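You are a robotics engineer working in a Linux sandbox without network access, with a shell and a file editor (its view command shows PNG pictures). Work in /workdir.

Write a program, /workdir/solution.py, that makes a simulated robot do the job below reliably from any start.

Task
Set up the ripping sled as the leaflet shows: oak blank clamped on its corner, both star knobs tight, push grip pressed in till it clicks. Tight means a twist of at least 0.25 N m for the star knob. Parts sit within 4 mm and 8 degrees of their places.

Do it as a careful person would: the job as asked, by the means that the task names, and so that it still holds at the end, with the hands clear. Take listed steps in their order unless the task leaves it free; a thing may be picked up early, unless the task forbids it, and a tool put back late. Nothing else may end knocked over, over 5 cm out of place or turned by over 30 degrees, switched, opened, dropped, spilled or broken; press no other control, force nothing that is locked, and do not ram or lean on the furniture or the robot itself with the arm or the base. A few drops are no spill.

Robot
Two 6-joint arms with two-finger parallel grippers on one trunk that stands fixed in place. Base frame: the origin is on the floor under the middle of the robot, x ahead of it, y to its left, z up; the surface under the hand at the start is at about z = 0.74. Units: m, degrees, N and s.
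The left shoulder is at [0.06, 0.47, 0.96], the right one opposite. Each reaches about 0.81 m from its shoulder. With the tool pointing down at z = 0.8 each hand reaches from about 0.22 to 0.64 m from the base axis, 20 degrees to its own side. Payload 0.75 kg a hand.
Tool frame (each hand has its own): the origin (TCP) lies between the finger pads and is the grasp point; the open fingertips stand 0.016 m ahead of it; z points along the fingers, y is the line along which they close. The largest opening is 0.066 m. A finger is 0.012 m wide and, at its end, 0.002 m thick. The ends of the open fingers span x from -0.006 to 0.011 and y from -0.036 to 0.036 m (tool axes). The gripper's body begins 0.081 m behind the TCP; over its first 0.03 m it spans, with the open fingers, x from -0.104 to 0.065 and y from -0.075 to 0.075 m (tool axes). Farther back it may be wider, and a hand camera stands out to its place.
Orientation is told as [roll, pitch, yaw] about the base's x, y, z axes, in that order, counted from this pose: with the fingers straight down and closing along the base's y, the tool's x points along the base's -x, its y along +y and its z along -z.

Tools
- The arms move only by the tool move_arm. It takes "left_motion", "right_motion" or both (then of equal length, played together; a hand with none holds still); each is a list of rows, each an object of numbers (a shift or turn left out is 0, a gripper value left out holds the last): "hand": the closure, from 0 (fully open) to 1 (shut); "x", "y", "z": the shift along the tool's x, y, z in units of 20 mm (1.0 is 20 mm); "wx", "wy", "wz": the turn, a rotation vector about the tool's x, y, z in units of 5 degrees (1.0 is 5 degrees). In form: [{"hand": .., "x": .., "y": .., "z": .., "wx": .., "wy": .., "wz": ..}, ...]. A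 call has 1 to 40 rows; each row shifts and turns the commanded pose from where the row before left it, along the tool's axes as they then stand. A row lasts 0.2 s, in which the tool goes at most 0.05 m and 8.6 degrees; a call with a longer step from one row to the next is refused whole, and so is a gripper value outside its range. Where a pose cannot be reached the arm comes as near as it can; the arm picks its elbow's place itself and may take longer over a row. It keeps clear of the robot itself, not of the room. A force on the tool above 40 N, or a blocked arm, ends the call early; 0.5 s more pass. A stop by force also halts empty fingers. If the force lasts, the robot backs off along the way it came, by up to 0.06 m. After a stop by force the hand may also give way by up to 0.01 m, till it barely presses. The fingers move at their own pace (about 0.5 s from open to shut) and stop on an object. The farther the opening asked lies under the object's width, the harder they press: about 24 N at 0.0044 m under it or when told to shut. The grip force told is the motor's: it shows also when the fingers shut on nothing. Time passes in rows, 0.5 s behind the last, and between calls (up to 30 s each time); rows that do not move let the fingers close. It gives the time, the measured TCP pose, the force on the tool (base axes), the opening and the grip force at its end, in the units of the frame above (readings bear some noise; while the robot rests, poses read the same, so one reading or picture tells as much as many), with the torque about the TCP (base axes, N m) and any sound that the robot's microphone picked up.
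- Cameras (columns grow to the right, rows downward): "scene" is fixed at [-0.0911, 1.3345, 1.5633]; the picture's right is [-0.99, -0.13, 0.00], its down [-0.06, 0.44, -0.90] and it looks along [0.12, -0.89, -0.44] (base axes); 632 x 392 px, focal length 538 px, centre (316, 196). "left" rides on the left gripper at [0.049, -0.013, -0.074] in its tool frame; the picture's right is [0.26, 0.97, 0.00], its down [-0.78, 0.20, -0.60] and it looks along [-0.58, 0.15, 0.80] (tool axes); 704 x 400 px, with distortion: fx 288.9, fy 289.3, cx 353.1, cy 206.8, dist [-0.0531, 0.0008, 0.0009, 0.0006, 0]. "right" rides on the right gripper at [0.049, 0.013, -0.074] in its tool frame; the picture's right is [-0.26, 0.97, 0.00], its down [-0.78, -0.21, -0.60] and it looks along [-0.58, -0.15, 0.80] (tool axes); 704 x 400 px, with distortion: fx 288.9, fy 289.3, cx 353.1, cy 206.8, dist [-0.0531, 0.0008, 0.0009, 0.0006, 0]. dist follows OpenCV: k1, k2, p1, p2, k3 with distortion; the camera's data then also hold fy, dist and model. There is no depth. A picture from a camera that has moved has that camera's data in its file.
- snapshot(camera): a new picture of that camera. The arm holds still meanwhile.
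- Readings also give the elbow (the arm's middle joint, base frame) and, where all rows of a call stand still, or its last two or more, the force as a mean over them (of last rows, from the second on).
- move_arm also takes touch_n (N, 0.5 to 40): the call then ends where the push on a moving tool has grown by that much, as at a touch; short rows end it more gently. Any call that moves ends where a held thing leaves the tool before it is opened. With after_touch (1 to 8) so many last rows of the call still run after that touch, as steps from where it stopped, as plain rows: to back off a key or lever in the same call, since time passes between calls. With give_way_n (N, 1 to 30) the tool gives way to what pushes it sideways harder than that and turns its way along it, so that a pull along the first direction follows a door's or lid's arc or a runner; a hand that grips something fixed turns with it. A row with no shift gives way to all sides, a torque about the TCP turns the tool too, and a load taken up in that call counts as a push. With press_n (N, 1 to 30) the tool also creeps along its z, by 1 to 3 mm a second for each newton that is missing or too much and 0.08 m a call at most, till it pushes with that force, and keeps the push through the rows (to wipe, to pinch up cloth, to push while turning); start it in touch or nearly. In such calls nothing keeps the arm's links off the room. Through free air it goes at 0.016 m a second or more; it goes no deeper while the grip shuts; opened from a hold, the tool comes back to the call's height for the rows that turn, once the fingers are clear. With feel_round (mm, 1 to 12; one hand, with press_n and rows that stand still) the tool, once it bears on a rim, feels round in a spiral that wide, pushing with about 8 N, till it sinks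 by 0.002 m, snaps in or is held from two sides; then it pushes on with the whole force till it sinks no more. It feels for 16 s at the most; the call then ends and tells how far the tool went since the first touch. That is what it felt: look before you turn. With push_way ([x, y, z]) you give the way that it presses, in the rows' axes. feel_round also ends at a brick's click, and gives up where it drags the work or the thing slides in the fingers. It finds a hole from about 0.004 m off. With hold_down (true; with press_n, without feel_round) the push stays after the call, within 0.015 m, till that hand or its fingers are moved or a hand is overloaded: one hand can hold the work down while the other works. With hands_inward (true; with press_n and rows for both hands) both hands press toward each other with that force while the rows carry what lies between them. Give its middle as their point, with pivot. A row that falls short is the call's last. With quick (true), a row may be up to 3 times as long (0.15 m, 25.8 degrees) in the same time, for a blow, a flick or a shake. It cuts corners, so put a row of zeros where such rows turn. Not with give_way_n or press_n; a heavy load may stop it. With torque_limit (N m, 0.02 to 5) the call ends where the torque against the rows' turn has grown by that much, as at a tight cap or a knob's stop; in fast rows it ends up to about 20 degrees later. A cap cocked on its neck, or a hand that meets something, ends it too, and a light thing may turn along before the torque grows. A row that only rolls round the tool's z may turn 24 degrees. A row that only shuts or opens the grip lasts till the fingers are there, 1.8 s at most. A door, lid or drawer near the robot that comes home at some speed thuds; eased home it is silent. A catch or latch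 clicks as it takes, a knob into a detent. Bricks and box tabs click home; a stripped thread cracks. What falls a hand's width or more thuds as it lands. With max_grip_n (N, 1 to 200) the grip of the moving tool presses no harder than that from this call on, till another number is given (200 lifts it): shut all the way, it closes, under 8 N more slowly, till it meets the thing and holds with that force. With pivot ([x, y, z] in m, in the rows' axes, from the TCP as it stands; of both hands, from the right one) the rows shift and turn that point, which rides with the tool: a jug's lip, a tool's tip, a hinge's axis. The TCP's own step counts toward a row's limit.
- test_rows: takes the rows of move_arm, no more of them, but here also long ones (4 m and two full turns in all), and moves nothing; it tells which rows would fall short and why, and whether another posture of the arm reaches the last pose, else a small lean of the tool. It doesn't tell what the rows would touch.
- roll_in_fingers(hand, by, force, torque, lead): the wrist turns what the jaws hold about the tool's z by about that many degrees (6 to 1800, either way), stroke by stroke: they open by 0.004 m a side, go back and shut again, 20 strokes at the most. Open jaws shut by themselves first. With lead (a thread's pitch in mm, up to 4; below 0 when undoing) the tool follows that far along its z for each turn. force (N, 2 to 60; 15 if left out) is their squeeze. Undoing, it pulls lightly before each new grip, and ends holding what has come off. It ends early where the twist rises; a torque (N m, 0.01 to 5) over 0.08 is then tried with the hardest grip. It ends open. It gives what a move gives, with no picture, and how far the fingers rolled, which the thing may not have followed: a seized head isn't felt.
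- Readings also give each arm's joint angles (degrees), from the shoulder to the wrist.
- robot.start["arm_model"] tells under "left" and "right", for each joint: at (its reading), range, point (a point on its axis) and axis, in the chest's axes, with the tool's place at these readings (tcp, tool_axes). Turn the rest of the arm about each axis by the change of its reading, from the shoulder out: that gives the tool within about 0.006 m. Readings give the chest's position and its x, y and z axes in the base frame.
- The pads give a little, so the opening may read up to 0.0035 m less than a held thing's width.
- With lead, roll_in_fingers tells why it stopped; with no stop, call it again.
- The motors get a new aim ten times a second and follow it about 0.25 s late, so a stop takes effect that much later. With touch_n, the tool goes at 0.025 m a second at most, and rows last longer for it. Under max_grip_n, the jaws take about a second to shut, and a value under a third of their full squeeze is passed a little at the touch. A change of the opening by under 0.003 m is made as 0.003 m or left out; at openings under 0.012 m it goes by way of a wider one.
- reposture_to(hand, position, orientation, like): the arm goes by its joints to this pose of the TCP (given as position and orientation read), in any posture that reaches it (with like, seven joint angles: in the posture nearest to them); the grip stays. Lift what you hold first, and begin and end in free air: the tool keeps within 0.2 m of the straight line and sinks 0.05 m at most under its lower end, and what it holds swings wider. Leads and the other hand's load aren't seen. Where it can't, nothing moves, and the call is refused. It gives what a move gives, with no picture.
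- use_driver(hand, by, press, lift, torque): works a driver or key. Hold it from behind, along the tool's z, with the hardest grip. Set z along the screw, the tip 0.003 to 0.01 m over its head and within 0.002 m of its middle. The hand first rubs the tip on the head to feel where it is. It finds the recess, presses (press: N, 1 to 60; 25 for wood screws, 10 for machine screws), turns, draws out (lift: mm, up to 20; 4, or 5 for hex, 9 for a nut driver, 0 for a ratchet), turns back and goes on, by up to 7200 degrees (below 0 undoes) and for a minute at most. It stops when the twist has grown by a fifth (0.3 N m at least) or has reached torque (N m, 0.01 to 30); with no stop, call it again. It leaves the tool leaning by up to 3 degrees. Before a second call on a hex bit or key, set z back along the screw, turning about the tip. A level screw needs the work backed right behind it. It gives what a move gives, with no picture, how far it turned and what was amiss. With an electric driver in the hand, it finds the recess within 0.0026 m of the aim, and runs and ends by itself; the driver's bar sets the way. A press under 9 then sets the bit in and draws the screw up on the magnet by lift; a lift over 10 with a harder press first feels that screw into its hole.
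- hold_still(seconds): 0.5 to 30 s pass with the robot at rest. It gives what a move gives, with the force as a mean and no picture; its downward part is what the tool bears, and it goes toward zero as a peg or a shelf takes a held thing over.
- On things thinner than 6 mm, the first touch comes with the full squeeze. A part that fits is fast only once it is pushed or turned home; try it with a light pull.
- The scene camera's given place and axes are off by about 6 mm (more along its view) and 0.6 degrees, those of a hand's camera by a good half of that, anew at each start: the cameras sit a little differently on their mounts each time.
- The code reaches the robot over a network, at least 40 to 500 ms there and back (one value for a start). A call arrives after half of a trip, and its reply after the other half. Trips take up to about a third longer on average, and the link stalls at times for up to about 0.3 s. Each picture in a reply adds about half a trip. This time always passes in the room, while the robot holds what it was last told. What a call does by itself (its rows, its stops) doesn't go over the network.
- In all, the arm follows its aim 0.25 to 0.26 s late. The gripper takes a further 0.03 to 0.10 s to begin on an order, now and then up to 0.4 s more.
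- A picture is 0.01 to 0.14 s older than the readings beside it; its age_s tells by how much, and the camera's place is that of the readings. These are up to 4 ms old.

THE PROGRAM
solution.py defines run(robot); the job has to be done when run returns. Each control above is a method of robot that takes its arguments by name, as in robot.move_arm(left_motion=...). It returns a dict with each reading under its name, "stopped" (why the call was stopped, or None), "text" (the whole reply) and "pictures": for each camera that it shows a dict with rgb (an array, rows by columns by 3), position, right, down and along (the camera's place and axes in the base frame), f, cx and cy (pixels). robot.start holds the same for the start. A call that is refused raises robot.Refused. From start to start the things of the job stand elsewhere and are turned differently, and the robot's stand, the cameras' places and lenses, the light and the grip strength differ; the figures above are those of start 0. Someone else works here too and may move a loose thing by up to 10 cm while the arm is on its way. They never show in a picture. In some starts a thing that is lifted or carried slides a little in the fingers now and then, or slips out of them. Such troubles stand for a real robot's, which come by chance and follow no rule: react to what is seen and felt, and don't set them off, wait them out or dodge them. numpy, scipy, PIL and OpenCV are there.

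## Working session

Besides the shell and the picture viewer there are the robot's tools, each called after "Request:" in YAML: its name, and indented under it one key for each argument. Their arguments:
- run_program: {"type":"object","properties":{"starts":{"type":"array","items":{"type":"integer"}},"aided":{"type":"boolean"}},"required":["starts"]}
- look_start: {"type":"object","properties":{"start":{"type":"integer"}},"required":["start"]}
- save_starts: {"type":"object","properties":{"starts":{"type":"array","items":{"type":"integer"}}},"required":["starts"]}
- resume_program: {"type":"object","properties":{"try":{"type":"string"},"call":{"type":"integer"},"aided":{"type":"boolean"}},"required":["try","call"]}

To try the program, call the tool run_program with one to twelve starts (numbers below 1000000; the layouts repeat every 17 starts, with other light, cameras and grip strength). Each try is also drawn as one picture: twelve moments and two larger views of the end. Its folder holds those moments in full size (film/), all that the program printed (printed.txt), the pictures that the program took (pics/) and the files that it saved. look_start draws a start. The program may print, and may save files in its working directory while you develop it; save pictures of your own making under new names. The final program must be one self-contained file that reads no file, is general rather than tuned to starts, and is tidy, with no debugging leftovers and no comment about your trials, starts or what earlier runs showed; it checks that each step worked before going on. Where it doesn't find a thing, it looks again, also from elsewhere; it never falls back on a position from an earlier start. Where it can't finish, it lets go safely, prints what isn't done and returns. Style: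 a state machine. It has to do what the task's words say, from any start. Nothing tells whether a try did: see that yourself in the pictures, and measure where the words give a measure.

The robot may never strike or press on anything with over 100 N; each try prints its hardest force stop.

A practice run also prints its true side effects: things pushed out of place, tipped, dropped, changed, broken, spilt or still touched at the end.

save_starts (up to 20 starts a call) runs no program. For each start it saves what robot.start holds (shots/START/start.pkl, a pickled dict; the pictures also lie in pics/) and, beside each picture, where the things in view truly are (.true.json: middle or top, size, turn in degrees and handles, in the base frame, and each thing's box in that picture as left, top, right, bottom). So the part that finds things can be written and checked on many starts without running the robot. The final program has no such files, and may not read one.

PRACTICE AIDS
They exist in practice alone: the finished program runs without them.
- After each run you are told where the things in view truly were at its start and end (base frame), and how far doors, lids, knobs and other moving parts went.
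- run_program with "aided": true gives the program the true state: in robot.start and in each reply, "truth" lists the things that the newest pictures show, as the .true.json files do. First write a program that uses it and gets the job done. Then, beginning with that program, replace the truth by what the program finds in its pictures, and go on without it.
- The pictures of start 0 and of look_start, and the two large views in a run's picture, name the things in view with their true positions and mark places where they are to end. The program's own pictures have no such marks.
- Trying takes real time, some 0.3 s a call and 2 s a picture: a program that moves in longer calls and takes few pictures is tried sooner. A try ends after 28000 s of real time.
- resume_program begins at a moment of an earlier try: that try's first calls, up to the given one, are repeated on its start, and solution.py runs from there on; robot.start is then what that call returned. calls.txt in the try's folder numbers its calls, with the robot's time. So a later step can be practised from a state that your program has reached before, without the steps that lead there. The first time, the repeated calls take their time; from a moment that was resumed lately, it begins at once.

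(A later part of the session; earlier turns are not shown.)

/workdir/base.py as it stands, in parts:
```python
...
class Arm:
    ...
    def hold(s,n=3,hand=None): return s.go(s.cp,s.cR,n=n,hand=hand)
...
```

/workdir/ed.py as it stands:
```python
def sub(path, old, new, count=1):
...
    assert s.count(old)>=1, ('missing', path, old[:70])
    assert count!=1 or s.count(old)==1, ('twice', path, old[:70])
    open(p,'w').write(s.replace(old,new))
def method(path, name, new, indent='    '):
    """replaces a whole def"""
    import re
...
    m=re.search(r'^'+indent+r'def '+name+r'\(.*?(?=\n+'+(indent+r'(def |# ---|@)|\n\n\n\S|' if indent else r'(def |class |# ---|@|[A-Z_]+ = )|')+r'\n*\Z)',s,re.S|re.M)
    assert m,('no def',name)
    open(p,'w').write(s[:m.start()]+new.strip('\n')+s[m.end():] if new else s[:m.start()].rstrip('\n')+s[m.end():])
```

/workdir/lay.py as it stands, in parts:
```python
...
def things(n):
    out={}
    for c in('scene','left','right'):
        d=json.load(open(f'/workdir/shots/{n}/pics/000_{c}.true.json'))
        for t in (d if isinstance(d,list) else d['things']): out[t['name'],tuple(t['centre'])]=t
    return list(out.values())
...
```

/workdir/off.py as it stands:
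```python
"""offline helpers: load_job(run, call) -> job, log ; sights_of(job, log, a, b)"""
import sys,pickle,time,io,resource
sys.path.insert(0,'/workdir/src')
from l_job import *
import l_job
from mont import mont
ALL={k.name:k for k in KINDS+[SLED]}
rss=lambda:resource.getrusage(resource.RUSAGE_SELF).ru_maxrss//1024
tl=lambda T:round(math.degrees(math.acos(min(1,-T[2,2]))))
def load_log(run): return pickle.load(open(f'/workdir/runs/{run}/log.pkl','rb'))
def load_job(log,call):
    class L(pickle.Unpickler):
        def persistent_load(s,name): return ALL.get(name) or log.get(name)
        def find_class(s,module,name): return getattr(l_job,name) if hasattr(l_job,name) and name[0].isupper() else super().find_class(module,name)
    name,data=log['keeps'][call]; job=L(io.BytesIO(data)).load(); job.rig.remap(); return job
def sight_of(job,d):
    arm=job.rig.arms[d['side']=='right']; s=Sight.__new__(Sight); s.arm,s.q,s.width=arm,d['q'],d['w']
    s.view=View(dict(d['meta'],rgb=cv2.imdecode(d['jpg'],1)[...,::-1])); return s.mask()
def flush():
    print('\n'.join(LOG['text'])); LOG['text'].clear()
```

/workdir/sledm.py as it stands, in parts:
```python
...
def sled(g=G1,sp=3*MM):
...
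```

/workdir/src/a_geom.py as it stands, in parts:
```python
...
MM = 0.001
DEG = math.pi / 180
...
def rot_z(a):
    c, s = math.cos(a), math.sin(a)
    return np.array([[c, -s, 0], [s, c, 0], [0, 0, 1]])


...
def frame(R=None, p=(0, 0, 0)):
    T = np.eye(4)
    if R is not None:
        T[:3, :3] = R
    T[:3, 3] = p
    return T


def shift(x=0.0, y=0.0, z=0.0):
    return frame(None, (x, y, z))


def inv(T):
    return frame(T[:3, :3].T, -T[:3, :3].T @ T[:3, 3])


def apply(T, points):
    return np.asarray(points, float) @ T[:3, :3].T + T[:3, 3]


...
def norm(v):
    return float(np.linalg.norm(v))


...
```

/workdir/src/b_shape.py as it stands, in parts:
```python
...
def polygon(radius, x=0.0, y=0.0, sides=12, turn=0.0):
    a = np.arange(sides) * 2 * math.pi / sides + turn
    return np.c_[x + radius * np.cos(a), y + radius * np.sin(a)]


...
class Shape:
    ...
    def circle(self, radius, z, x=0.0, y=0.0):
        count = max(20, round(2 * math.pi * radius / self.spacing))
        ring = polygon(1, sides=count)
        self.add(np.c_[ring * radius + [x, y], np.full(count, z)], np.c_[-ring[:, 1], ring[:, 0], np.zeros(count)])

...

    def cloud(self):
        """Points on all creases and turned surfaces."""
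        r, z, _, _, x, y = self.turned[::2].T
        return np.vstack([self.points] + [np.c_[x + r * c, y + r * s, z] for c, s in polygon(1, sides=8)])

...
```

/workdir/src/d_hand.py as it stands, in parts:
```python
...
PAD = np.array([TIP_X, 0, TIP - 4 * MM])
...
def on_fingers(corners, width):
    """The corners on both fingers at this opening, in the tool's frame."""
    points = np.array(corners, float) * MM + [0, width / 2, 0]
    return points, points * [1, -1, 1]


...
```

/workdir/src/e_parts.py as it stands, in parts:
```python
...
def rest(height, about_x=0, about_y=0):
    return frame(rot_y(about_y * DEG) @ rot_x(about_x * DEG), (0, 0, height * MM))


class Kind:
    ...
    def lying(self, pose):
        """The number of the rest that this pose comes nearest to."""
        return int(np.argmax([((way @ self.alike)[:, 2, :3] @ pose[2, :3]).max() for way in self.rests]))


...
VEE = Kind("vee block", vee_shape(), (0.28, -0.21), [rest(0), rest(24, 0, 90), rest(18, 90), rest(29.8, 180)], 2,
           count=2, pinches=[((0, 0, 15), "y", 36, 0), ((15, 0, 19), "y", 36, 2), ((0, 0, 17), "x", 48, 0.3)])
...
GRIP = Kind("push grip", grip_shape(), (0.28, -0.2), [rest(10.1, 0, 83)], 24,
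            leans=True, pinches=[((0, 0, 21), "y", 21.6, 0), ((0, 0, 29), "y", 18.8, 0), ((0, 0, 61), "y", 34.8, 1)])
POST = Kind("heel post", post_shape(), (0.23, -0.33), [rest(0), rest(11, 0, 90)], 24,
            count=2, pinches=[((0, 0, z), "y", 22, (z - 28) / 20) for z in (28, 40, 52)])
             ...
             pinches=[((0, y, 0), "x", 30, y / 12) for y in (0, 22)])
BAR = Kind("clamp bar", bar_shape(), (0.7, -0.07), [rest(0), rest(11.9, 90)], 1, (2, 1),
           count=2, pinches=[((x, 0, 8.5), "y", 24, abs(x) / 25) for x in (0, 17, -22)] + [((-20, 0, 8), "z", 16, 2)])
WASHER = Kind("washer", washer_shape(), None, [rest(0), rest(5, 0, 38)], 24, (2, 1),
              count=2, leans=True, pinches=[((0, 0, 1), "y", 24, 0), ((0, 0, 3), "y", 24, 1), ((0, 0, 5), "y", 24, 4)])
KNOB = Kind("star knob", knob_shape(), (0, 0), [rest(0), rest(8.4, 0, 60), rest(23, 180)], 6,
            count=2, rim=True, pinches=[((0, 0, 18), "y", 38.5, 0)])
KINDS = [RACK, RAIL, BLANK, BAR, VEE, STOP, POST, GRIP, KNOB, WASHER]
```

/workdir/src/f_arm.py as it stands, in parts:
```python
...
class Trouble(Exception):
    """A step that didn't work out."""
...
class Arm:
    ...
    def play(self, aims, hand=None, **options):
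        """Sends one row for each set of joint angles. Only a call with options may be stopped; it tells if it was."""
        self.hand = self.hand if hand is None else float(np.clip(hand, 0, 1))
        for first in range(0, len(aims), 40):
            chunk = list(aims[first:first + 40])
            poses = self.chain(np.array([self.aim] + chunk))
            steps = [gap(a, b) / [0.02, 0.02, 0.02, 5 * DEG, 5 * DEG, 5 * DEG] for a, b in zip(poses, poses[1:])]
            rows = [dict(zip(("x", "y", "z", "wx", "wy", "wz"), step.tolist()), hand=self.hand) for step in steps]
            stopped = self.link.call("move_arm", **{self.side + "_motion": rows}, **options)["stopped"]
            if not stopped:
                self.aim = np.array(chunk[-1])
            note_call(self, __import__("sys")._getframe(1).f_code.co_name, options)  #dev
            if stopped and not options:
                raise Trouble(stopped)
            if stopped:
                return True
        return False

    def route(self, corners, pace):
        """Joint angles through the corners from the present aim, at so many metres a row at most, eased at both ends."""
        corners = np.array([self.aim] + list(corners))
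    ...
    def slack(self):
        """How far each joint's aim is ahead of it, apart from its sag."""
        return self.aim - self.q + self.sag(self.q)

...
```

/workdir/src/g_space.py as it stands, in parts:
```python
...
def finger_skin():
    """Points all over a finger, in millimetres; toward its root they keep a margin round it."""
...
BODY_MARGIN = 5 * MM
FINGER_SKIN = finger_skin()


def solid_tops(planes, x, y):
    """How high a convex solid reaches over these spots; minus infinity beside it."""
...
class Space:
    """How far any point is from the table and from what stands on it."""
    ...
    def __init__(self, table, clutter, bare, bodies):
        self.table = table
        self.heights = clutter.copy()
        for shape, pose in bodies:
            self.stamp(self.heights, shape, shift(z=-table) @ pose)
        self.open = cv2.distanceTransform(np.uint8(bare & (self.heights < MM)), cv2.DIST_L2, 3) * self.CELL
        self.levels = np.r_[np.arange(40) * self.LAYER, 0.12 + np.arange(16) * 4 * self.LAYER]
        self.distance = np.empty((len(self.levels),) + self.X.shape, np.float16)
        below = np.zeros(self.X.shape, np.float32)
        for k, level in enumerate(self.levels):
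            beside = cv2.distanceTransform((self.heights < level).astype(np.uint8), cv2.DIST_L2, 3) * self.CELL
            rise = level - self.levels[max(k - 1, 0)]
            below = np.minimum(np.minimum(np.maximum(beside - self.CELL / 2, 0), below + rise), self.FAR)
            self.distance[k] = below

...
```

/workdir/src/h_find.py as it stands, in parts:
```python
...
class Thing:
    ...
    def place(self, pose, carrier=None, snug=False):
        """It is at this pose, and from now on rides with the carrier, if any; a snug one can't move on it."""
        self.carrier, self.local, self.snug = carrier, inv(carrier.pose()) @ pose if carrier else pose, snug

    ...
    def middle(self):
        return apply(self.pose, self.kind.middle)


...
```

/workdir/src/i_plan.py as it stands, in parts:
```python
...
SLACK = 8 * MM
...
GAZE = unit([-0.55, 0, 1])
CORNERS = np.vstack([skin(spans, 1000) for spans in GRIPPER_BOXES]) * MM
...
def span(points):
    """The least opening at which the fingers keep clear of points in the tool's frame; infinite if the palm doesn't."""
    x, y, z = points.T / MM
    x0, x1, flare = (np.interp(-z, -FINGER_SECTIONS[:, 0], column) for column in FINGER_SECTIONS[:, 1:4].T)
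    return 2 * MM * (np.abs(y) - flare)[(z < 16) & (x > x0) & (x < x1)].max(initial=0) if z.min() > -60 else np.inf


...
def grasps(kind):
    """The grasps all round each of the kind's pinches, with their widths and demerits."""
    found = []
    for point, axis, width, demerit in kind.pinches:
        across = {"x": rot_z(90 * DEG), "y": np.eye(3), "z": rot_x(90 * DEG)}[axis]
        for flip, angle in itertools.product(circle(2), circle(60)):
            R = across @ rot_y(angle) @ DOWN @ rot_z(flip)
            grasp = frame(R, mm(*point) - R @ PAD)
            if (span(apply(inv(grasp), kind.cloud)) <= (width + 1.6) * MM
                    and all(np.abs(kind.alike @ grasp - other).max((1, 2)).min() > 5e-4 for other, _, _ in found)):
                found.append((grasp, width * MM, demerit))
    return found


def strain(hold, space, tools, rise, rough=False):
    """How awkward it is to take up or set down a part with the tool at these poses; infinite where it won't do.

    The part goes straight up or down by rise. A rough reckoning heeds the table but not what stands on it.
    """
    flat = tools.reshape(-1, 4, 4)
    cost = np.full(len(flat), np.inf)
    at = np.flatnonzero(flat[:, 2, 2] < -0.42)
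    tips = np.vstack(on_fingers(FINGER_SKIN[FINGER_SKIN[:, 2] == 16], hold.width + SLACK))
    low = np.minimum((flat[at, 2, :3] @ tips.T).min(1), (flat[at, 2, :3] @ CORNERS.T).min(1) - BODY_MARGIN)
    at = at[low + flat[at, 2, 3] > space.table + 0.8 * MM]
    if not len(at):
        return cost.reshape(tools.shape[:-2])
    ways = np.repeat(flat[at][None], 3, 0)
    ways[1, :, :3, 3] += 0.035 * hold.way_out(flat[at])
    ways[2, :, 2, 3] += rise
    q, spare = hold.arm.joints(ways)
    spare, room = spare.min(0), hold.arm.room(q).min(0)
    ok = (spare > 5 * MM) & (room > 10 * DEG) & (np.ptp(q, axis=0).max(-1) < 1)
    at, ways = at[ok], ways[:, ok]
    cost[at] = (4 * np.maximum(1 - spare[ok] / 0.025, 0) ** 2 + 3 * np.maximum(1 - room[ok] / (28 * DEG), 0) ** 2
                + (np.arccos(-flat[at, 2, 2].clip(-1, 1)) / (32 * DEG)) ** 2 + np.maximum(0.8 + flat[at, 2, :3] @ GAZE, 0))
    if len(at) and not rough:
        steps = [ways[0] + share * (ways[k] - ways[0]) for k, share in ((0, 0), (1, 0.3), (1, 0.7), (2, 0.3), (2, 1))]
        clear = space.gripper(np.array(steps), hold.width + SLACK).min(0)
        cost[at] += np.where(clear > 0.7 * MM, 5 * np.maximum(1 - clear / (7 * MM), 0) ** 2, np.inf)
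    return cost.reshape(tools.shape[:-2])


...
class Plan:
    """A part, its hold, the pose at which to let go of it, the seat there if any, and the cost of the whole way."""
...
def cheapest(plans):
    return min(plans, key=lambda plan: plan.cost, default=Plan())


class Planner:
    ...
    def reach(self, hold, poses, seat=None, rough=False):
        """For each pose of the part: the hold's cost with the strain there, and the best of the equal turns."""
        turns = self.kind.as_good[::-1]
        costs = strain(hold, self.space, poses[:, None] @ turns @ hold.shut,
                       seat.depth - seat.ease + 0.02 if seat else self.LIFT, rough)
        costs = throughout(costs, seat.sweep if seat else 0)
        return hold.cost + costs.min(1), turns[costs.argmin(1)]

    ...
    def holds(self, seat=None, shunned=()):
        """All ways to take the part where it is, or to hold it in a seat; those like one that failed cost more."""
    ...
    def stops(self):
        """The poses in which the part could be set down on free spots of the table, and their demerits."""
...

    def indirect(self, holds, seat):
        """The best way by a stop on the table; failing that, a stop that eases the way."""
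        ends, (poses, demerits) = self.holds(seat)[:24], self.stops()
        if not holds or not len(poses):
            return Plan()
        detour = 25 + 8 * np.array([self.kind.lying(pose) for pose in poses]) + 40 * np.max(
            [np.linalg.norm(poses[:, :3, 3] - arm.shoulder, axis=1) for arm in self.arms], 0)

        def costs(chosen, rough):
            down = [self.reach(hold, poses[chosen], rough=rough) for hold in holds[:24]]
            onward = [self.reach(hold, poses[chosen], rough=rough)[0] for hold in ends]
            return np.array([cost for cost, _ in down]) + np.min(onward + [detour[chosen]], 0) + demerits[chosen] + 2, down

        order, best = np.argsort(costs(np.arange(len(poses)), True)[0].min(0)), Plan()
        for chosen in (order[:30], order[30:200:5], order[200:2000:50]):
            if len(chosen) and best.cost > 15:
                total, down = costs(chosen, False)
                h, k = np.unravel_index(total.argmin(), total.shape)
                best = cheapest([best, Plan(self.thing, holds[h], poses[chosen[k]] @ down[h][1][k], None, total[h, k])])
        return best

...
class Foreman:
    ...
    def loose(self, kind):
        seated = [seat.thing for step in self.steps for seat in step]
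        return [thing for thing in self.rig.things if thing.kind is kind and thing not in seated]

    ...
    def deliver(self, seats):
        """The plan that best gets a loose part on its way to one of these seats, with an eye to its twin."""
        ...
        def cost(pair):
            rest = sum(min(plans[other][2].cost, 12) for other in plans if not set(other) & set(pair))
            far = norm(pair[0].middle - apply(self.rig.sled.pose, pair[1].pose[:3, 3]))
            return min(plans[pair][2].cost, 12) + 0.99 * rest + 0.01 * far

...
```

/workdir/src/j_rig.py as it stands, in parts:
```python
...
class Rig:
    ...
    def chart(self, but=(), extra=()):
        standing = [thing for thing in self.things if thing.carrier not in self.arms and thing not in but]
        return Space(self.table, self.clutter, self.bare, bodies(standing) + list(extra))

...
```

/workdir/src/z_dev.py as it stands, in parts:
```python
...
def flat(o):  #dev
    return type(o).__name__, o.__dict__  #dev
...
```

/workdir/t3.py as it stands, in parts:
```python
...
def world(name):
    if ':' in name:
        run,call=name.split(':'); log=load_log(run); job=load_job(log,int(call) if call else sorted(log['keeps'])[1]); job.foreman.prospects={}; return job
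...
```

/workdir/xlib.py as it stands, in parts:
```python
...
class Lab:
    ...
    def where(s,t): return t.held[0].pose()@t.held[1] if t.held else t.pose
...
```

View /workdir/v/a.png

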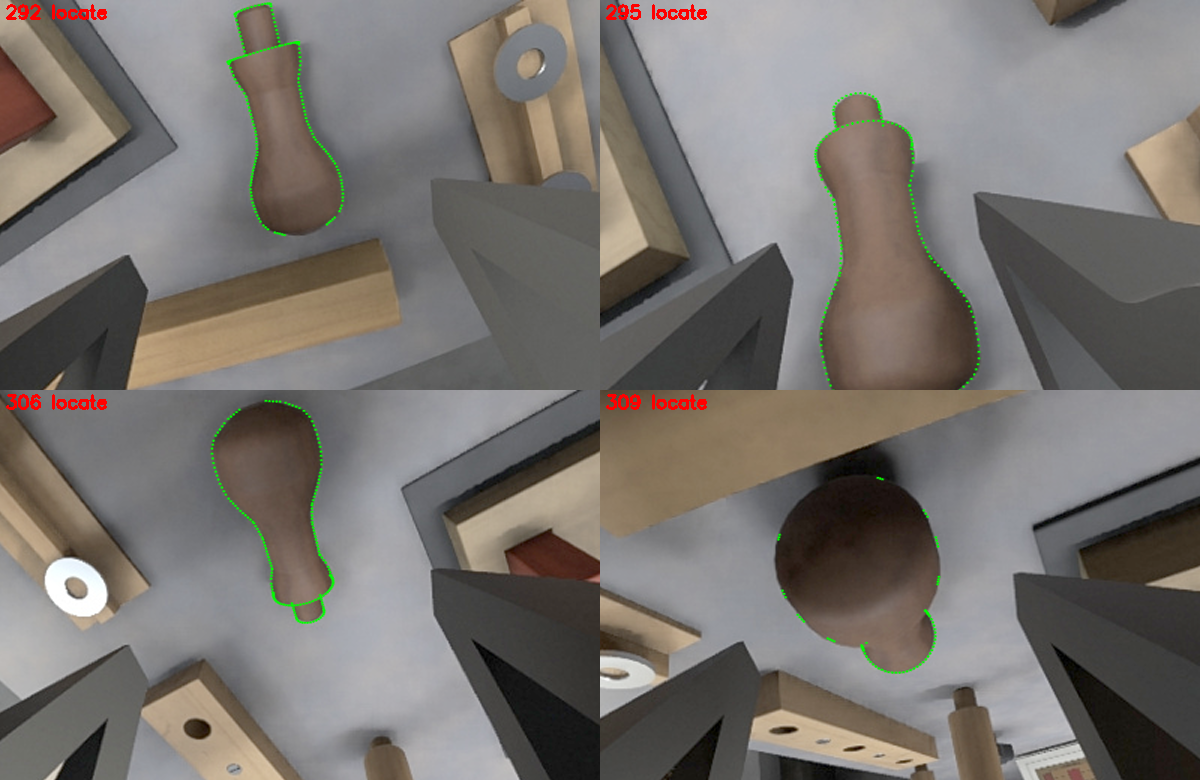

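```bash
cd /workdir && cat ed.py && cat > e1.py <<'E'
from ed import *
# the platform
sub('g_space','''FINGER_SKIN = finger_skin()
''','''FINGER_SKIN = finger_skin()
# The front edge of the platform that the arms stand on, with room to spare: its x and z.
PLATFORM = (0.178, 0.85)
''')
sub('g_space','''        self.heights = clutter.copy()
''','''        self.heights = np.maximum(clutter, np.float32((self.X < PLATFORM[0]) * (PLATFORM[1] - table)))
''')
sub('f_arm','''            if stopped:
                return True
        return False
''','''            if stopped:
                return True
            if not options and np.abs(self.slack()).max() > 7 * DEG or "leant on" in self.link.reply["text"]:
                raise Trouble(f"the {self.side} arm is kept from its way")
        return False
''')
sub('e_parts','''pinches=[((0, 0, 1), "y", 24, 0), ((0, 0, 3), "y", 24, 1), ((0, 0, 5), "y", 24, 4)])''',
'''pinches=[((0, 0, z), "y", 24, z * z / 8) for z in (1, 3, 5.2, 6.2, 7.2)])''')
sub('i_plan','''            if (span(apply(inv(grasp), kind.cloud)) <= (width + 1.6) * MM
                    and all(''','''            cloud = apply(inv(grasp), kind.cloud)
            if (span(cloud) <= (width + 1.6) * MM and span(cloud - [0, 0, MM]) > 0.9 * width * MM
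                    and all(''')
sub('i_plan','''def strain(hold, space, tools, rise, rough=False):''','''def poise(hold, table, tools):
    """How awkward the tool's tilt is at these poses; infinite where it is too flat, or meets the table or the platform."""
    tips = np.vstack(on_fingers(FINGER_SKIN[FINGER_SKIN[:, 2] == 16], hold.width + SLACK))
    ahead, high = (tools[:, k, :3] @ CORNERS.T + tools[:, k, 3:] for k in (0, 2))
    low = np.minimum((tools[:, 2, :3] @ tips.T).min(1) + tools[:, 2, 3], high.min(1) - BODY_MARGIN)
    fine = (tools[:, 2, 2] < -0.42) & (low > table + 0.8 * MM) & ((ahead > PLATFORM[0]) | (high > PLATFORM[1])).all(1)
    tilt = np.arccos(-tools[:, 2, 2].clip(-1, 1))
    return np.where(fine, (tilt / (32 * DEG)) ** 2 + np.maximum(0.8 + tools[:, 2, :3] @ GAZE, 0), np.inf)


def strain(hold, space, tools, rise, rough=False):''')
sub('i_plan','''    cost = np.full(len(flat), np.inf)
    at = np.flatnonzero(flat[:, 2, 2] < -0.42)
    tips = np.vstack(on_fingers(FINGER_SKIN[FINGER_SKIN[:, 2] == 16], hold.width + SLACK))
    low = np.minimum((flat[at, 2, :3] @ tips.T).min(1), (flat[at, 2, :3] @ CORNERS.T).min(1) - BODY_MARGIN)
    at = at[low + flat[at, 2, 3] > space.table + 0.8 * MM]
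''','''    cost, poised = np.full(len(flat), np.inf), poise(hold, space.table, flat)
    at = np.flatnonzero(poised < np.inf)
''')
sub('i_plan','''    cost[at] = (4 * np.maximum(1 - spare[ok] / 0.025, 0) ** 2 + 3 * np.maximum(1 - room[ok] / (28 * DEG), 0) ** 2
                + (np.arccos(-flat[at, 2, 2].clip(-1, 1)) / (32 * DEG)) ** 2 + np.maximum(0.8 + flat[at, 2, :3] @ GAZE, 0))
''','''    cost[at] = poised[at] + 4 * np.maximum(1 - spare[ok] / 0.025, 0) ** 2 + 3 * np.maximum(1 - room[ok] / (28 * DEG), 0) ** 2
''')
sub('i_plan','''A rough reckoning heeds the table but not what stands on it.''','''A rough reckoning doesn't heed what stands on the table.''')
method('i_plan','stops','''    def stops(self, way):
        """The poses in which the part could be set down this way on free spots of the table, and their demerits."""
        cells = tuple(np.argwhere(self.space.open[::10, ::10] > 0.016).T * 10)
        spots = np.array([shift(x, y, self.space.table) for x, y in zip(Space.X[cells], Space.Y[cells])]).reshape(-1, 1, 4, 4)
        upright = abs(way[2, 2]) > 0.99
        yaws = [0] if upright and len(self.kind.as_good) >= 24 else circle(24)[:24 // (self.kind.turns if upright else 1)]
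        turned = np.array([frame(rot_z(yaw)) @ shift(*-apply(way, self.kind.middle)[:2]) @ way for yaw in yaws])
        poses = (spots @ turned).reshape(-1, 4, 4)
        room = self.space.room(poses, self.kind.cloud[::9])
        return poses[room > 10 * MM], 3 * np.maximum(1 - room[room > 10 * MM] / 0.035, 0)

    def fittest(self, holds, way):
        """The holds that best suit the part when it lies this way."""
        poses = shift(x=0.5, z=self.space.table) @ way @ self.kind.as_good
        costs = np.array([hold.cost + poise(hold, self.space.table, poses @ hold.shut).min() for hold in holds])
        return [holds[k] for k in np.argsort(costs)[:24] if costs[k] < np.inf]

    def detour(self, poses, number):
        """A guess at what is left to do from poses of this rest that no hand can take the part to its seat from."""
        return 25 + 8 * number + 40 * np.max([np.linalg.norm(poses[..., :3, 3] - arm.shoulder, axis=-1) for arm in self.arms], 0)

    def by_stop(self, holds, ends, number):
        """The best way by a stop in one of the part's rests; failing that, a stop that eases the way."""
        way, pose = self.kind.rests[number], self.thing.pose
        holds, ends, (poses, demerits) = self.fittest(holds, way), self.fittest(ends, way), self.stops(way)
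        if not holds or not len(poses):
            return Plan()
        demerits += 2 + 2 * number + (4 if self.kind in (POST, WASHER) else 0)
        detour = self.detour(poses, number)
        if self.thing.carrier not in self.arms:
            detour[detour > self.detour(pose, self.kind.lying(pose)) - 2] = np.inf

        def costs(chosen, rough):
            down = [self.reach(hold, poses[chosen], rough=rough) for hold in holds]
            onward = [self.reach(hold, poses[chosen], rough=rough)[0] for hold in ends]
            return np.array([cost for cost, _ in down]) + np.min(onward + [detour[chosen]], 0) + demerits[chosen], down

        order, best = np.argsort(costs(np.arange(len(poses)), True)[0].min(0)), Plan()
        for chosen in (order[:30], order[30:200:5], order[200:2000:50]):
            if len(chosen) and best.cost > 15:
                total, down = costs(chosen, False)
                h, k = np.unravel_index(total.argmin(), total.shape)
                best = cheapest([best, Plan(self.thing, holds[h], poses[chosen[k]] @ down[h][1][k], None, total[h, k])])
        return best
''')
method('i_plan','indirect','''    def indirect(self, holds, seat):
        """The best way by a stop on the table."""
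        ends, best = self.holds(seat), Plan()
        for number in range({WASHER: 1, KNOB: 2, VEE: 3}.get(self.kind, len(self.kind.rests))):
            if best.cost > 4 + 2 * number:
                best = cheapest([best, self.by_stop(holds, ends, number)])
        return best
''')
E
./py e1.py && cat > t23.py <<'E'
"""t23.py world kind ... : plan from every rest at several yaws"""
from t3 import *
def fill(job,kind):
    for step in job.steps:
        if step[0].kind is kind: return step
        for seat in step:
            l=job.foreman.loose(seat.kind)
            if l: l[0].place(job.rig.sled.pose@seat.pose); seat.thing=l[0]
            seat.done=True
name=sys.argv[1]
for kn in sys.argv[2:]:
    kind=[k for k in KINDS if kn in k.name and k.pinches][0]
    for number,way in enumerate(kind.rests[:1] if kind is WASHER else kind.rests):
        for trial in range(3):
            job=world(name); rig=job.rig; step=fill(job,kind); F=job.foreman; rng=np.random.default_rng(trial+number*10); t=F.loose(kind)[0]; seat=step[trial%len(step)]
            for o in F.loose(kind)[1:]: rig.things.remove(o)
            sp=rig.chart([t])
            for _ in range(2000):
                P=frame(rot_z(rng.uniform(0,6.28)),(rng.uniform(.3,.68),rng.uniform(-.35,.45),rig.table))@shift(*-apply(way,kind.middle)[:2])@way
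                if sp.room(P[None],kind.cloud[::5])[0]>.004: break
            t.place(P); txt=f'{kind.name} rest {number} {(t.middle[:2]/MM).round()}:'; t0=time.time()
            for it in range(6):
                p=F.deliver([seat])
                if not p: txt+=' NOPLAN'; break
                txt+=f" {p.hold.arm.side[0].upper()}{tl(t.pose@p.hold.grasp)}{'>' if p.seat else '~'}{tl(p.target@p.hold.shut)}({p.cost:.0f}) z{apply(p.hold.grasp,PAD)[2]/MM:.0f}"+('' if p.seat else f' r{kind.lying(p.target)}')
                t.place(p.target)
                if p.seat: break
            else: txt+=' ENDLESS'
            print(txt,f'{time.time()-t0:.0f}s',flush=True)
E
(./py t23.py 022_start134: vee washer knob > v/o1.txt 2>&1 &  ./py t23.py 022_start134: stop post bar grip blank > v/o2.txt 2>&1; wait); cat v/o1.txt v/o2.txt
```

```text
def sub(path, old, new, count=1):
    p='/workdir/src/'+path+('' if path.endswith('.py') else '.py'); s=open(p).read()
    assert s.count(old)>=1, ('missing', path, old[:70])
    assert count!=1 or s.count(old)==1, ('twice', path, old[:70])
    open(p,'w').write(s.replace(old,new))
def method(path, name, new, indent='    '):
    """replaces a whole def"""
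    import re
    p='/workdir/src/'+path+('' if path.endswith('.py') else '.py'); s=open(p).read()
    m=re.search(r'^'+indent+r'def '+name+r'\(.*?(?=\n+'+(indent+r'(def |# ---|@)|\n\n\n\S|' if indent else r'(def |class |# ---|@|[A-Z_]+ = )|')+r'\n*\Z)',s,re.S|re.M)
    assert m,('no def',name)
    open(p,'w').write(s[:m.start()]+new.strip('\n')+s[m.end():] if new else s[:m.start()].rstrip('\n')+s[m.end():])
vee block rest 0 [561. 170.]: L6>6(1) z15 0s
vee block rest 0 [ 661. -235.]: R26~24(8) z17 r0 R0>0(0) z15 2s
vee block rest 0 [528. 233.]: L0>0(1) z15 0s
vee block rest 1 [620. -10.]: R55>36(12) z19 3s
vee block rest 1 [ 405. -240.]: R42>48(6) z15 0s
vee block rest 1 [ 659. -242.]: R18~18(15) z19 r1 R48>42(6) z19 1s
vee block rest 2 [ 475. -253.]: R12~12(15) z17 r2 R36>54(8) z17 1s
vee block rest 2 [530. 218.]: L48>42(10) z17 1s
vee block rest 2 [457. 329.]: L42~48(8) z17 r0 L0>0(1) z15 1s
vee block rest 3 [395. 165.]: L30~60(17) z15 r1 L48>42(6) z19 1s
vee block rest 3 [563. 202.]: L30~60(20) z15 r1 R48>42(7) z19 1s
vee block rest 3 [ 456. -228.]: R42~48(16) z15 r1 R48>42(6) z19 1s
washer rest 0 [ 610. -348.]: R30>30(12) z7 11s
washer rest 0 [ 661. -235.]: R18>18(10) z6 9s
washer rest 0 [413. 301.]: L12>12(8) z6 12s
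star knob rest 0 [628.  83.]: NOPLAN 0s
star knob rest 0 [ 661. -235.]: NOPLAN 0s
star knob rest 0 [413. 301.]: L6~6(51) z18 r0 NOPLAN 2s
star knob rest 1 [ 495. -241.]: R12~12(61) z18 r1 NOPLAN 1s
star knob rest 1 [ 405. -240.]: R54>6(7) z18 1s
star knob rest 1 [ 660. -199.]: R18~12(63) z18 r1 NOPLAN 1s
star knob rest 2 [ 475. -253.]: NOPLAN 0s
star knob rest 2 [530. 218.]: NOPLAN 0s
star knob rest 2 [ 460. -267.]: NOPLAN 0s
end stop rest 0 [ 610. -348.]: R24~24(3) z26 r0 L0>0(0) z26 2s
end stop rest 0 [ 661. -235.]: R26>24(4) z26 0s
end stop rest 0 [413. 301.]: L0>0(0) z26 0s
end stop rest 1 [620. -10.]: L42>48(12) z44 3s
end stop rest 1 [ 405. -240.]: R36>54(8) z26 3s
end stop rest 1 [ 659. -242.]: R42~48(13) z26 r0 L0>0(0) z26 3s
end stop rest 2 [ 649. -283.]: NOPLAN 0s
end stop rest 2 [530. 218.]: NOPLAN 0s
end stop rest 2 [648. -38.]: NOPLAN 0s
heel post rest 0 [ 610. -348.]: R42>42(4) z28 1s
heel post rest 0 [ 661. -235.]: R18>18(1) z28 0s
heel post rest 0 [413. 301.]: L18>18(1) z28 1s
heel post rest 1 [620. -10.]: R42>48(13) z55 11s
heel post rest 1 [ 405. -240.]: R42>48(5) z28 0s
heel post rest 1 [ 660. -199.]: R19~12(18) z28 r1 R42>48(6) z40 4s
clamp bar rest 0 [628.  83.]: L36~36(15) z12 r0 L18>18(2) z8 2s
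clamp bar rest 0 [ 661. -235.]: R12~12(7) z8 r0 R12>12(2) z8 1s
clamp bar rest 0 [413. 301.]: L18>18(2) z8 0s
clamp bar rest 1 [379. 313.]: NOPLAN 0s
clamp bar rest 1 [ 630. -247.]: NOPLAN 0s
clamp bar rest 1 [ 660. -199.]: NOPLAN 0s
push grip rest 0 [561. 170.]: L1~1(6) z21 r0 L35>48(4) z29 4s
push grip rest 0 [ 661. -235.]: R37>48(5) z29 0s
push grip rest 0 [528. 233.]: L37>48(5) z29 0s
blank rest 0 [386. 149.]: NOPLAN 0s
blank rest 0 [ 661. -235.]: NOPLAN 0s
blank rest 0 [ 667. -169.]: NOPLAN 0s
```

```bash
cd /workdir && cat > e1.py <<'E'
from ed import *
sub('i_plan','''span(cloud - [0, 0, MM]) > 0.9 * width * MM''','''span(cloud + [0, 0, MM]) > 0''')
E
./py e1.py; ./py -c "
from off import *
for k in KINDS[2:]:
    print(k.name,len(grasps(k)))
for g,w,d in grasps(WASHER):
    if g[2,2]<-.4 and g[1,1]>0 and g[0,2]>=0: print(tl(g),round(apply(g,PAD)[2]/MM,1),end='; ')
print()
for g,w,d in grasps(GRIP):
    if g[1,1]>0 and g[0,2]>=0 and tl(g)<70: print(tl(g),round(apply(g,PAD)[2]/MM),round(span(apply(inv(g),GRIP.cloud))/MM,1),end='; ')
"; (./py t23.py 022_start134: washer knob > v/o1.txt 2>&1 &  ./py t23.py 022_start134: stop bar blank > v/o2.txt 2>&1; wait); cat v/o1.txt v/o2.txt
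```

```text
blank 31
clamp bar 420
vee block 240
end stop 300
heel post 180
push grip 148
star knob 60
washer 220
0 1.0; 66 1.0; 60 1.0; 54 1.0; 48 1.0; 42 1.0; 36 1.0; 30 1.0; 24 1.0; 18 1.0; 12 1.0; 6 1.0; 66 5.2; 60 5.2; 54 5.2; 48 5.2; 42 5.2; 36 5.2; 30 5.2; 24 5.2; 18 5.2; 12 5.2; 6 5.2; 66 6.2; 60 6.2; 54 6.2; 48 6.2; 42 6.2; 36 6.2; 30 6.2; 24 6.2; 18 6.2; 66 7.2; 60 7.2; 54 7.2; 48 7.2; 
66 21 22.8; 60 21 22.9; 54 21 22.9; 48 21 23.0; 42 21 23.1; 36 21 23.1; 66 29 18.3; 60 29 18.4; 54 29 18.5; 48 29 18.6; 42 29 18.6; 0 61 34.0; 66 61 34.0; 60 61 34.0; 54 61 34.0; 48 61 34.0; 42 61 34.0; 36 61 34.0; 30 61 34.0; 24 61 34.0; 18 61 34.0; 12 61 34.0; 6 61 34.0; washer rest 0 [ 610. -348.]: R42>42(14) z7 3s
washer rest 0 [ 661. -235.]: R18>18(10) z6 2s
washer rest 0 [413. 301.]: L18>18(9) z6 3s
star knob rest 0 [628.  83.]: L30>30(2) z18 0s
star knob rest 0 [ 661. -235.]: R18>18(1) z18 0s
star knob rest 0 [413. 301.]: L18>18(1) z18 0s
star knob rest 1 [ 495. -241.]: R24>36(2) z18 0s
star knob rest 1 [ 405. -240.]: R42>18(2) z18 0s
star knob rest 1 [ 660. -199.]: R23~18(7) z18 r1 L36>24(2) z18 7s
star knob rest 2 [ 475. -253.]: NOPLAN 0s
star knob rest 2 [530. 218.]: NOPLAN 0s
star knob rest 2 [ 460. -267.]: NOPLAN 0s
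end stop rest 0 [ 610. -348.]: R0~0(4) z26 r0 L12>12(0) z26 3s
end stop rest 0 [ 661. -235.]: R18>18(2) z44 0s
end stop rest 0 [413. 301.]: L0>0(0) z26 0s
end stop rest 1 [620. -10.]: L42>48(12) z44 3s
end stop rest 1 [ 405. -240.]: R36>54(8) z26 2s
end stop rest 1 [ 659. -242.]: R42~48(13) z26 r0 L0>0(0) z26 4s
end stop rest 2 [ 649. -283.]: R9~0(16) z8 r2 L36>54(5) z17 4s
end stop rest 2 [530. 218.]: L48~42(8) z26 r0 R0>0(0) z26 2s
end stop rest 2 [648. -38.]: NOPLAN 1s
clamp bar rest 0 [628.  83.]: L36~36(15) z12 r0 L12>12(2) z8 2s
clamp bar rest 0 [ 661. -235.]: R12~12(7) z8 r0 R0>0(1) z8 1s
clamp bar rest 0 [413. 301.]: L12>12(2) z8 0s
clamp bar rest 1 [379. 313.]: L0~0(63) z8 r1 NOPLAN 1s
clamp bar rest 1 [ 630. -247.]: R9~0(65) z8 r1 NOPLAN 2s
clamp bar rest 1 [ 660. -199.]: R24~24(67) z8 r1 NOPLAN 2s
blank rest 0 [386. 149.]: L0>45(2) z0 0s
blank rest 0 [ 661. -235.]: R20>48(6) z-0 0s
blank rest 0 [ 667. -169.]: R26>50(10) z0 1s
```

```bash
cd /workdir && cat > e1.py <<'E'
from ed import *
sub('b_shape','''    def cloud(self):
        """Points on all creases and turned surfaces."""''','''    def cloud(self, sides=8):
        """Points on all creases and turned surfaces."""''')
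sub('b_shape','polygon(1, sides=8)','polygon(1, sides=sides)')
sub('i_plan','''    found = []
    for point, axis, width, demerit in kind.pinches:''','''    found, points = [], kind.shape.cloud(32)
    for point, axis, width, demerit in kind.pinches:''')
sub('i_plan','''            cloud = apply(inv(grasp), kind.cloud)
            if (span(cloud) <= (width + 1.6) * MM and span(cloud + [0, 0, MM]) > 0''','''            cloud = apply(inv(grasp), points)
            if (0 < span(cloud) <= (width + 1.6) * MM''')
sub('e_parts','''[rest(0), rest(5, 0, 38)], 24, (2, 1),
              count=2, leans=True, pinches=[((0, 0, z), "y", 24, z * z / 8) for z in (1, 3, 5.2, 6.2, 7.2)])''',
'''[rest(0), rest(5, 0, 38)], 24,
              count=2, leans=True, pinches=[((0, 0, z), "y", 24, (z - 2.5) ** 2 / 2.5) for z in (1.5, 3, 5.2, 6.2, 7.2)])''')
sub('e_parts','''pinches=[((0, 0, 18), "y", 38.5, 0)])''','''pinches=[((0, 0, 18), "y", 38.5, 0), ((0, 0, 15.5), "y", 38.5, 3)])''')
sub('e_parts','''[rest(0), rest(11.9, 90)], 1, (2, 1),''','''[rest(0), rest(54.2, 0, -90), rest(11.9, 90)], 1, (2, 1),''')
E
./py e1.py; ./py -c "
from off import *
for k in KINDS[2:]:
    print(k.name,len(grasps(k)))
for g,w,d in grasps(GRIP):
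    if g[1,1]>0 and tl(g)<62 and apply(g,PAD)[2]<.05: print(tl(g),'+' if g[0,2]>0 else '-',round(apply(g,PAD)[2]/MM),round(span(apply(inv(g),GRIP.shape.cloud(32)))/MM,1),end='; ')
"; grep -h -A12 "PLAN push grip" runs/02[12]_*/log.txt | grep -E "PLAN push|\] +grip " | sed -E 's/ +/ /g' | awk '/PLAN/{p=$0} /grip [0-9]/{split(p,a,"tilt"); print a[2] "|" $3}' | cut -c1-200 | sed -E 's/cost.*\|/ -> /' | tr '\n' ';'; (./py t23.py 022_start134: washer knob > v/o1.txt 2>&1 &  ./py t23.py 022_start134: bar grip > v/o2.txt 2>&1; wait); cat v/o1.txt v/o2.txt
```

```text
blank 31
clamp bar 420
vee block 240
end stop 300
heel post 180
push grip 139
star knob 120
washer 292
36 - 21 23.1; 42 - 21 23.1; 48 - 21 23.0; 54 - 21 22.9; 60 - 21 22.9; 60 + 21 22.9; 54 + 21 22.9; 48 + 21 23.0; 42 + 21 23.1; 48 - 29 18.6; 54 - 29 18.5; 60 - 29 18.4; 60 + 29 18.4; 54 + 29 20.1;  30 ~ 16 pad [ 0. 0. 61.]  -> 32.80; 41 > 42 pad [-0. 0. 29.]  -> 26.10; 41 > 42 pad [ 0. 0. 29.]  -> 18.10; 35 > 48 pad [ 0. 0. 29.]  -> 17.70; 48 > 48 pad [ 0. 0. 29.]  -> 17.80; 8 ~ 7 pad [ 0. 0. 21.]  -> 21.30; 41 > 42 pad [ 0. -0. 29.]  -> 17.80; 48 > 48 pad [ 0. 0. 29.]  -> 17.70; 8 ~ 7 pad [ 0. 0. 21.]  -> 22.10; 35 > 48 pad [ 0. 0. 29.]  -> 17.70; 15 ~ 1 pad [ 0. 0. 29.]  -> 17.40; 41 > 42 pad [-0. 0. 29.]  -> 25.10; 35 > 48 pad [-0. 0. 61.]  -> 32.80; 38 > 48 pad [-0. 0. 29.]  -> 18.10; 34 > 48 pad [ 0. 0. 29.]  -> 17.90; 15 ~ 1 pad [ 0. -0. 61.]  -> 32.80; 35 > 48 pad [-0. 0. 29.]  -> 17.90;washer rest 0 [ 610. -348.]: R30>30(14) z7 9s
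washer rest 0 [ 661. -235.]: R18>18(10) z6 7s
washer rest 0 [413. 301.]: L12>12(9) z6 9s
star knob rest 0 [628.  83.]: L30>30(2) z18 0s
star knob rest 0 [ 661. -235.]: R18>18(1) z18 0s
star knob rest 0 [413. 301.]: L18>18(1) z18 0s
star knob rest 1 [ 495. -241.]: R24>36(2) z18 0s
star knob rest 1 [ 405. -240.]: R42>18(2) z18 0s
star knob rest 1 [ 660. -199.]: R23~18(7) z18 r1 L36>24(2) z18 7s
star knob rest 2 [ 475. -253.]: NOPLAN 0s
star knob rest 2 [530. 218.]: NOPLAN 0s
star knob rest 2 [ 460. -267.]: NOPLAN 0s
clamp bar rest 0 [628.  83.]: L36~36(15) z12 r0 L12>12(2) z8 4s
clamp bar rest 0 [ 661. -235.]: R12~12(7) z8 r0 R0>0(1) z8 3s
clamp bar rest 0 [413. 301.]: L12>12(2) z8 0s
clamp bar rest 1 [379. 313.]: L42~48(11) z7 r0 L12>12(2) z7 3s
clamp bar rest 1 [ 405. -240.]: R48~42(10) z7 r0 R0>0(1) z7 3s
clamp bar rest 1 [ 660. -199.]: R24~24(63) z8 r1 L48~42(11) z7 r0 L12>12(2) z7 4s
clamp bar rest 2 [334.  24.]: NOPLAN 1s
clamp bar rest 2 [530. 218.]: L0~0(73) z8 r2 L42~48(67) z8 r1 R48~42(10) z8 r0 R0>0(1) z8 5s
clamp bar rest 2 [648. -38.]: NOPLAN 0s
push grip rest 0 [561. 170.]: L1~1(6) z21 r0 L35>48(4) z29 4s
push grip rest 0 [ 661. -235.]: R37>48(5) z29 0s
push grip rest 0 [528. 233.]: L37>48(5) z29 0s
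```

```bash
cd /workdir && cat > e1.py <<'E'
from ed import *
sub('e_parts','''rest(8.4, 0, 60), rest(23, 180)]''','''rest(8.4, 0, 60), rest(19, 0, 90), rest(23, 180)]''')
sub('i_plan','''range({WASHER: 1, KNOB: 2, VEE: 3}.get(self.kind, len(self.kind.rests)))''','''range(1 if self.kind is WASHER else len(self.kind.rests[:3]))''')
sub('i_plan','''return 25 + 8 * number + 40 *''','''return 25 + 20 * number + 40 *''')
E
./py e1.py; (./py t23.py 022_start134: knob > v/o1.txt 2>&1 &  ./py t23.py 022_start134: bar  > v/o2.txt 2>&1; wait); cat v/o1.txt v/o2.txt; (./py t3.py 0 1 2 3 4 5 6 7 8 > v/o1.txt 2>&1 &  ./py t3.py 9 10 11 022_start127: 022_start131: 022_start132: 022_start133: 022_start134: 022_start135: > v/o2.txt 2>&1; wait); cat v/o1.txt v/o2.txt
```

```text
star knob rest 0 [628.  83.]: L30>30(2) z18 0s
star knob rest 0 [ 661. -235.]: R18>18(1) z18 0s
star knob rest 0 [413. 301.]: L18>18(1) z18 0s
star knob rest 1 [ 495. -241.]: R24>36(2) z18 0s
star knob rest 1 [ 405. -240.]: R42>18(2) z18 0s
star knob rest 1 [ 660. -199.]: R23~18(7) z18 r1 L36>24(2) z18 9s
star knob rest 2 [ 475. -253.]: R12~18(7) z18 r1 L36>24(2) z18 9s
star knob rest 2 [530. 218.]: L12~18(7) z18 r1 R36>24(2) z18 9s
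star knob rest 2 [ 460. -267.]: R44>48(6) z18 0s
star knob rest 3 [342. -31.]: R48~42(22) z16 r2 L30>60(5) z18 5s
star knob rest 3 [380. -10.]: R48~42(22) z16 r2 R36>54(5) z18 5s
star knob rest 3 [647. -23.]: NOPLAN 1s
clamp bar rest 0 [628.  83.]: L36~36(15) z12 r0 L12>12(2) z8 4s
clamp bar rest 0 [ 661. -235.]: R12~12(7) z8 r0 R0>0(1) z8 4s
clamp bar rest 0 [413. 301.]: L12>12(2) z8 1s
clamp bar rest 1 [379. 313.]: L42~48(11) z7 r0 L12>12(2) z7 3s
clamp bar rest 1 [ 405. -240.]: R48~42(10) z7 r0 R0>0(1) z7 4s
clamp bar rest 1 [ 660. -199.]: R24~24(75) z8 r1 L48~42(11) z7 r0 L12>12(2) z7 5s
clamp bar rest 2 [334.  24.]: NOPLAN 1s
clamp bar rest 2 [530. 218.]: L0~0(97) z8 r2 L42~48(79) z8 r1 R48~42(10) z8 r0 R0>0(1) z8 7s
clamp bar rest 2 [648. -38.]: NOPLAN 0s
0 21s  bl:L0>0(0) bl:L6~6(4) bl:R0>0(0) st:L0>0(0) st:R12>12(0) gr:R20~13(8) gr:R29>54(4) po:R0>0(0) po:R30>30(2) bl:R1>45(2) ba:L6>6(1) ba:L18~18(8) ba:R0>0(1) wa:R2>0(0) wa:R22>24(2) kn:R0>0(0)[r0x240(2)] kn:R30>30(2)[l12x150(3)]
1 38s  !kn:R42~42(7) bl:L0>0(0) bl:L30>30(4) st:L0>0(0) st:L48~48(8) st:R0>0(0) gr:R37>48(5) po:R18>18(1) po:R0~0(8) po:L12>12(0) bl:R0>45(2) ba:L6>6(1) ba:L36~36(14) ba:R12>12(2) wa:R10>12(0) wa:R40>42(5) kn:L6>6(0)[l12x150(3)] kn:R18>18(1)[r30x120(5)]
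2 14s  bl:R0>0(0) bl:R12>12(1) st:L0>0(0) st:R6>6(0) gr:R34>48(4) po:R0>0(0) po:R6>6(0) bl:R0>45(2) ba:L36>36(6) ba:L0~0(4) ba:R0>0(1) wa:R0>0(0) wa:R5>6(0) kn:R0>0(0)[r0x240(2)] kn:R6>6(0)[r0x240(2)]
3 19s  bl:L24>24(4) bl:L0~0(3) bl:R6>6(1) st:L12>12(0) st:R36>36(3) gr:R33~11(11) gr:R29>54(4) po:R12>12(0) po:R36>36(3) bl:R0>45(2) ba:L36>36(5) ba:L36~36(13) ba:R6>6(1) wa:R6>6(0) wa:R29>30(3) kn:R12>12(0)[r24x150(4)] kn:R36>36(3)[l48x90(8)]
4 51s  bl:L0>0(0) bl:L30>30(4) st:L0>0(0) st:L43~42(6) st:R0>0(0) gr:R35>48(4) po:R18>18(1) po:L54>54(11) bl:R0>45(2) ba:L6>6(2) ba:L0~0(6) ba:R18>18(2) wa:R11>12(0) wa:R41>42(5) kn:R18>18(1)[r30x120(5)] kn:L42>42(7)[l12x150(3)]
5 18s  bl:L18>18(2) bl:L0~0(4) bl:R18>18(2) st:L0>0(0) st:L24~24(4) st:R18>18(1) gr:R48>36(9) po:R0>0(0) po:R30>30(2) bl:R0>45(2) ba:L30>30(3) ba:L0~0(5) ba:R0>0(1) wa:R2>0(0) wa:R22>24(1) kn:R0>0(0)[r0x240(2)] kn:R24>24(2)[r30x90(6)]
6 19s  bl:L0>0(0) bl:L0>0(0) st:L0>0(0) st:L30>30(2) gr:R8~7(8) gr:L29>54(4) po:L18>18(1) po:R48>48(5) bl:L0>45(2) ba:L0>0(1) ba:L30~30(10) ba:L12>12(2) wa:R29>30(3) wa:L31>30(3) kn:L24>24(1)[l0x240(2)] kn:R42>42(4)[l24x120(4)]
7 17s  bl:L0>0(1) bl:L24~24(4) bl:R0>0(0) st:L0>0(0) st:L18~18(3) st:R0>0(0) gr:R29>54(5) po:R36>36(3) po:R42>42(4) bl:L0>45(2) ba:L12>12(2) ba:L18~18(7) ba:R6>6(1) wa:R6>6(0) wa:R28>30(3) kn:R6>6(0)[r12x150(3)] kn:R36>36(4)[l30x120(5)]
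8 27s  bl:L0>0(0) bl:L30>30(4) st:L0>0(0) st:L6~6(3) st:R0>0(0) gr:R48>48(5) po:R18>18(1) po:R18~18(8) po:L12>12(0) bl:L0>45(2) ba:L6>6(1) ba:L32~30(20) ba:R18>18(2) wa:R12>12(0) wa:R41>42(5) kn:R18>18(1)[r30x120(5)] none
9 17s  bl:L18>18(2) bl:L0~0(3) bl:R12>12(1) st:R0>0(0) st:L42>42(6) gr:R34>48(4) po:R0>0(0) po:R24>24(2) bl:R1>45(2) ba:L30>30(5) ba:L0~0(5) ba:R6>6(1) wa:R2>0(0) wa:R22>24(1) kn:R0>0(0)[r0x240(2)] kn:R24>24(2)[r30x90(6)]
10 28s  bl:L0>0(0) bl:L30>30(4) st:L0>0(0) st:L24~24(4) st:R0>0(0) gr:R7~7(7) gr:L29>54(4) po:R48>48(6) po:L48>48(6) bl:L0>45(2) ba:L6>6(1) ba:L12~12(7) ba:R12>12(2) wa:R11>12(0) wa:R12>42(8) kn:R18>18(1)[r30x120(5)] kn:L42>42(5)[l12x150(3)]
11 21s  bl:R12>12(1) bl:L36>36(5) st:L12>12(0) st:R24>24(2) gr:R2~1(7) gr:R29>54(5) po:R0>0(0) po:R18>18(1) bl:R1>45(2) ba:L0~0(5) ba:R6>6(1) ba:L30~30(16) ba:R12>12(2) wa:R1>0(0) wa:R10>12(0) kn:R0>0(0)[r0x240(2)] kn:R12>12(1)[r24x120(4)]
022_start127: 28s  bl:L0>0(0) bl:L30>30(4) st:L0>0(0) st:L6~6(3) st:R0>0(0) gr:R48>48(5) po:R18>18(1) po:R24~24(8) po:L12>12(0) bl:L0>45(2) ba:L6>6(1) ba:L43>42(17) wa:R16>18(1) wa:R41>42(6) kn:R18>18(1)[r36x120(5)] none
022_start131: 26s  bl:L0>0(0) bl:L0>0(0) st:L0>0(0) st:R6>6(0) gr:R8~7(7) gr:R35>48(4) po:R18>18(1) po:L48>48(5) bl:L0>45(2) ba:L0>0(1) ba:L30>30(7) wa:R10>12(1) wa:R46>48(8) kn:L6>6(0)[l0x240(2)] kn:R18>18(1)[l24x120(4)]
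022_start132: 23s  !ba:R36~36(15) bl:L18>18(2) bl:L0~0(3) bl:R0>0(1) st:L12>12(0) st:R42>42(5) gr:R15~1(7) gr:R29>54(5) po:R0>0(0) po:R24>24(2) bl:R0>45(2) ba:R0>0(1) ba:L30>30(3) wa:R2>0(0) wa:R22>24(1) kn:R0>0(0)[r0x240(2)] kn:R24>24(2)[r30x90(6)]
022_start133: 26s  bl:L0>0(1) bl:L30>30(4) st:R0>0(0) st:L0>0(0) gr:R38>48(5) po:L12>12(0) po:R18>18(1) bl:L0>45(2) ba:L30~30(12) ba:L0>0(1) ba:L30~30(15) ba:R12>12(2) wa:R11>12(0) wa:R41>42(5) kn:R18>18(1)[r30x120(5)] kn:R18~18(3) kn:L12>12(0)[l12x150(3)]
022_start134: 16s  bl:L0>0(1) bl:L24~24(6) bl:R0>0(0) st:L0>0(0) st:R30>30(3) gr:R34>48(4) po:R18>18(1) po:R36>36(5) bl:L0>45(2) ba:L12>12(1) ba:L30~30(11) ba:R0>0(1) wa:R4>6(0) wa:R35>36(3) kn:R6>6(0)[r0x240(3)] kn:R36>36(3)[l30x120(5)]
022_start135: 29s  bl:L0>0(1) bl:L30~30(9) bl:R0>0(0) st:L0>0(0) st:L6~6(3) st:R0>0(0) gr:R39>54(9) po:R36>36(3) po:R0~0(7) po:L6>6(0) bl:L0>45(2) ba:L6>6(1) ba:L0~0(6) ba:R18>18(2) wa:R11>12(1) wa:R41>42(6) kn:R18>18(1)[r30x120(5)] kn:L30>30(2)[l12x150(3)]
```

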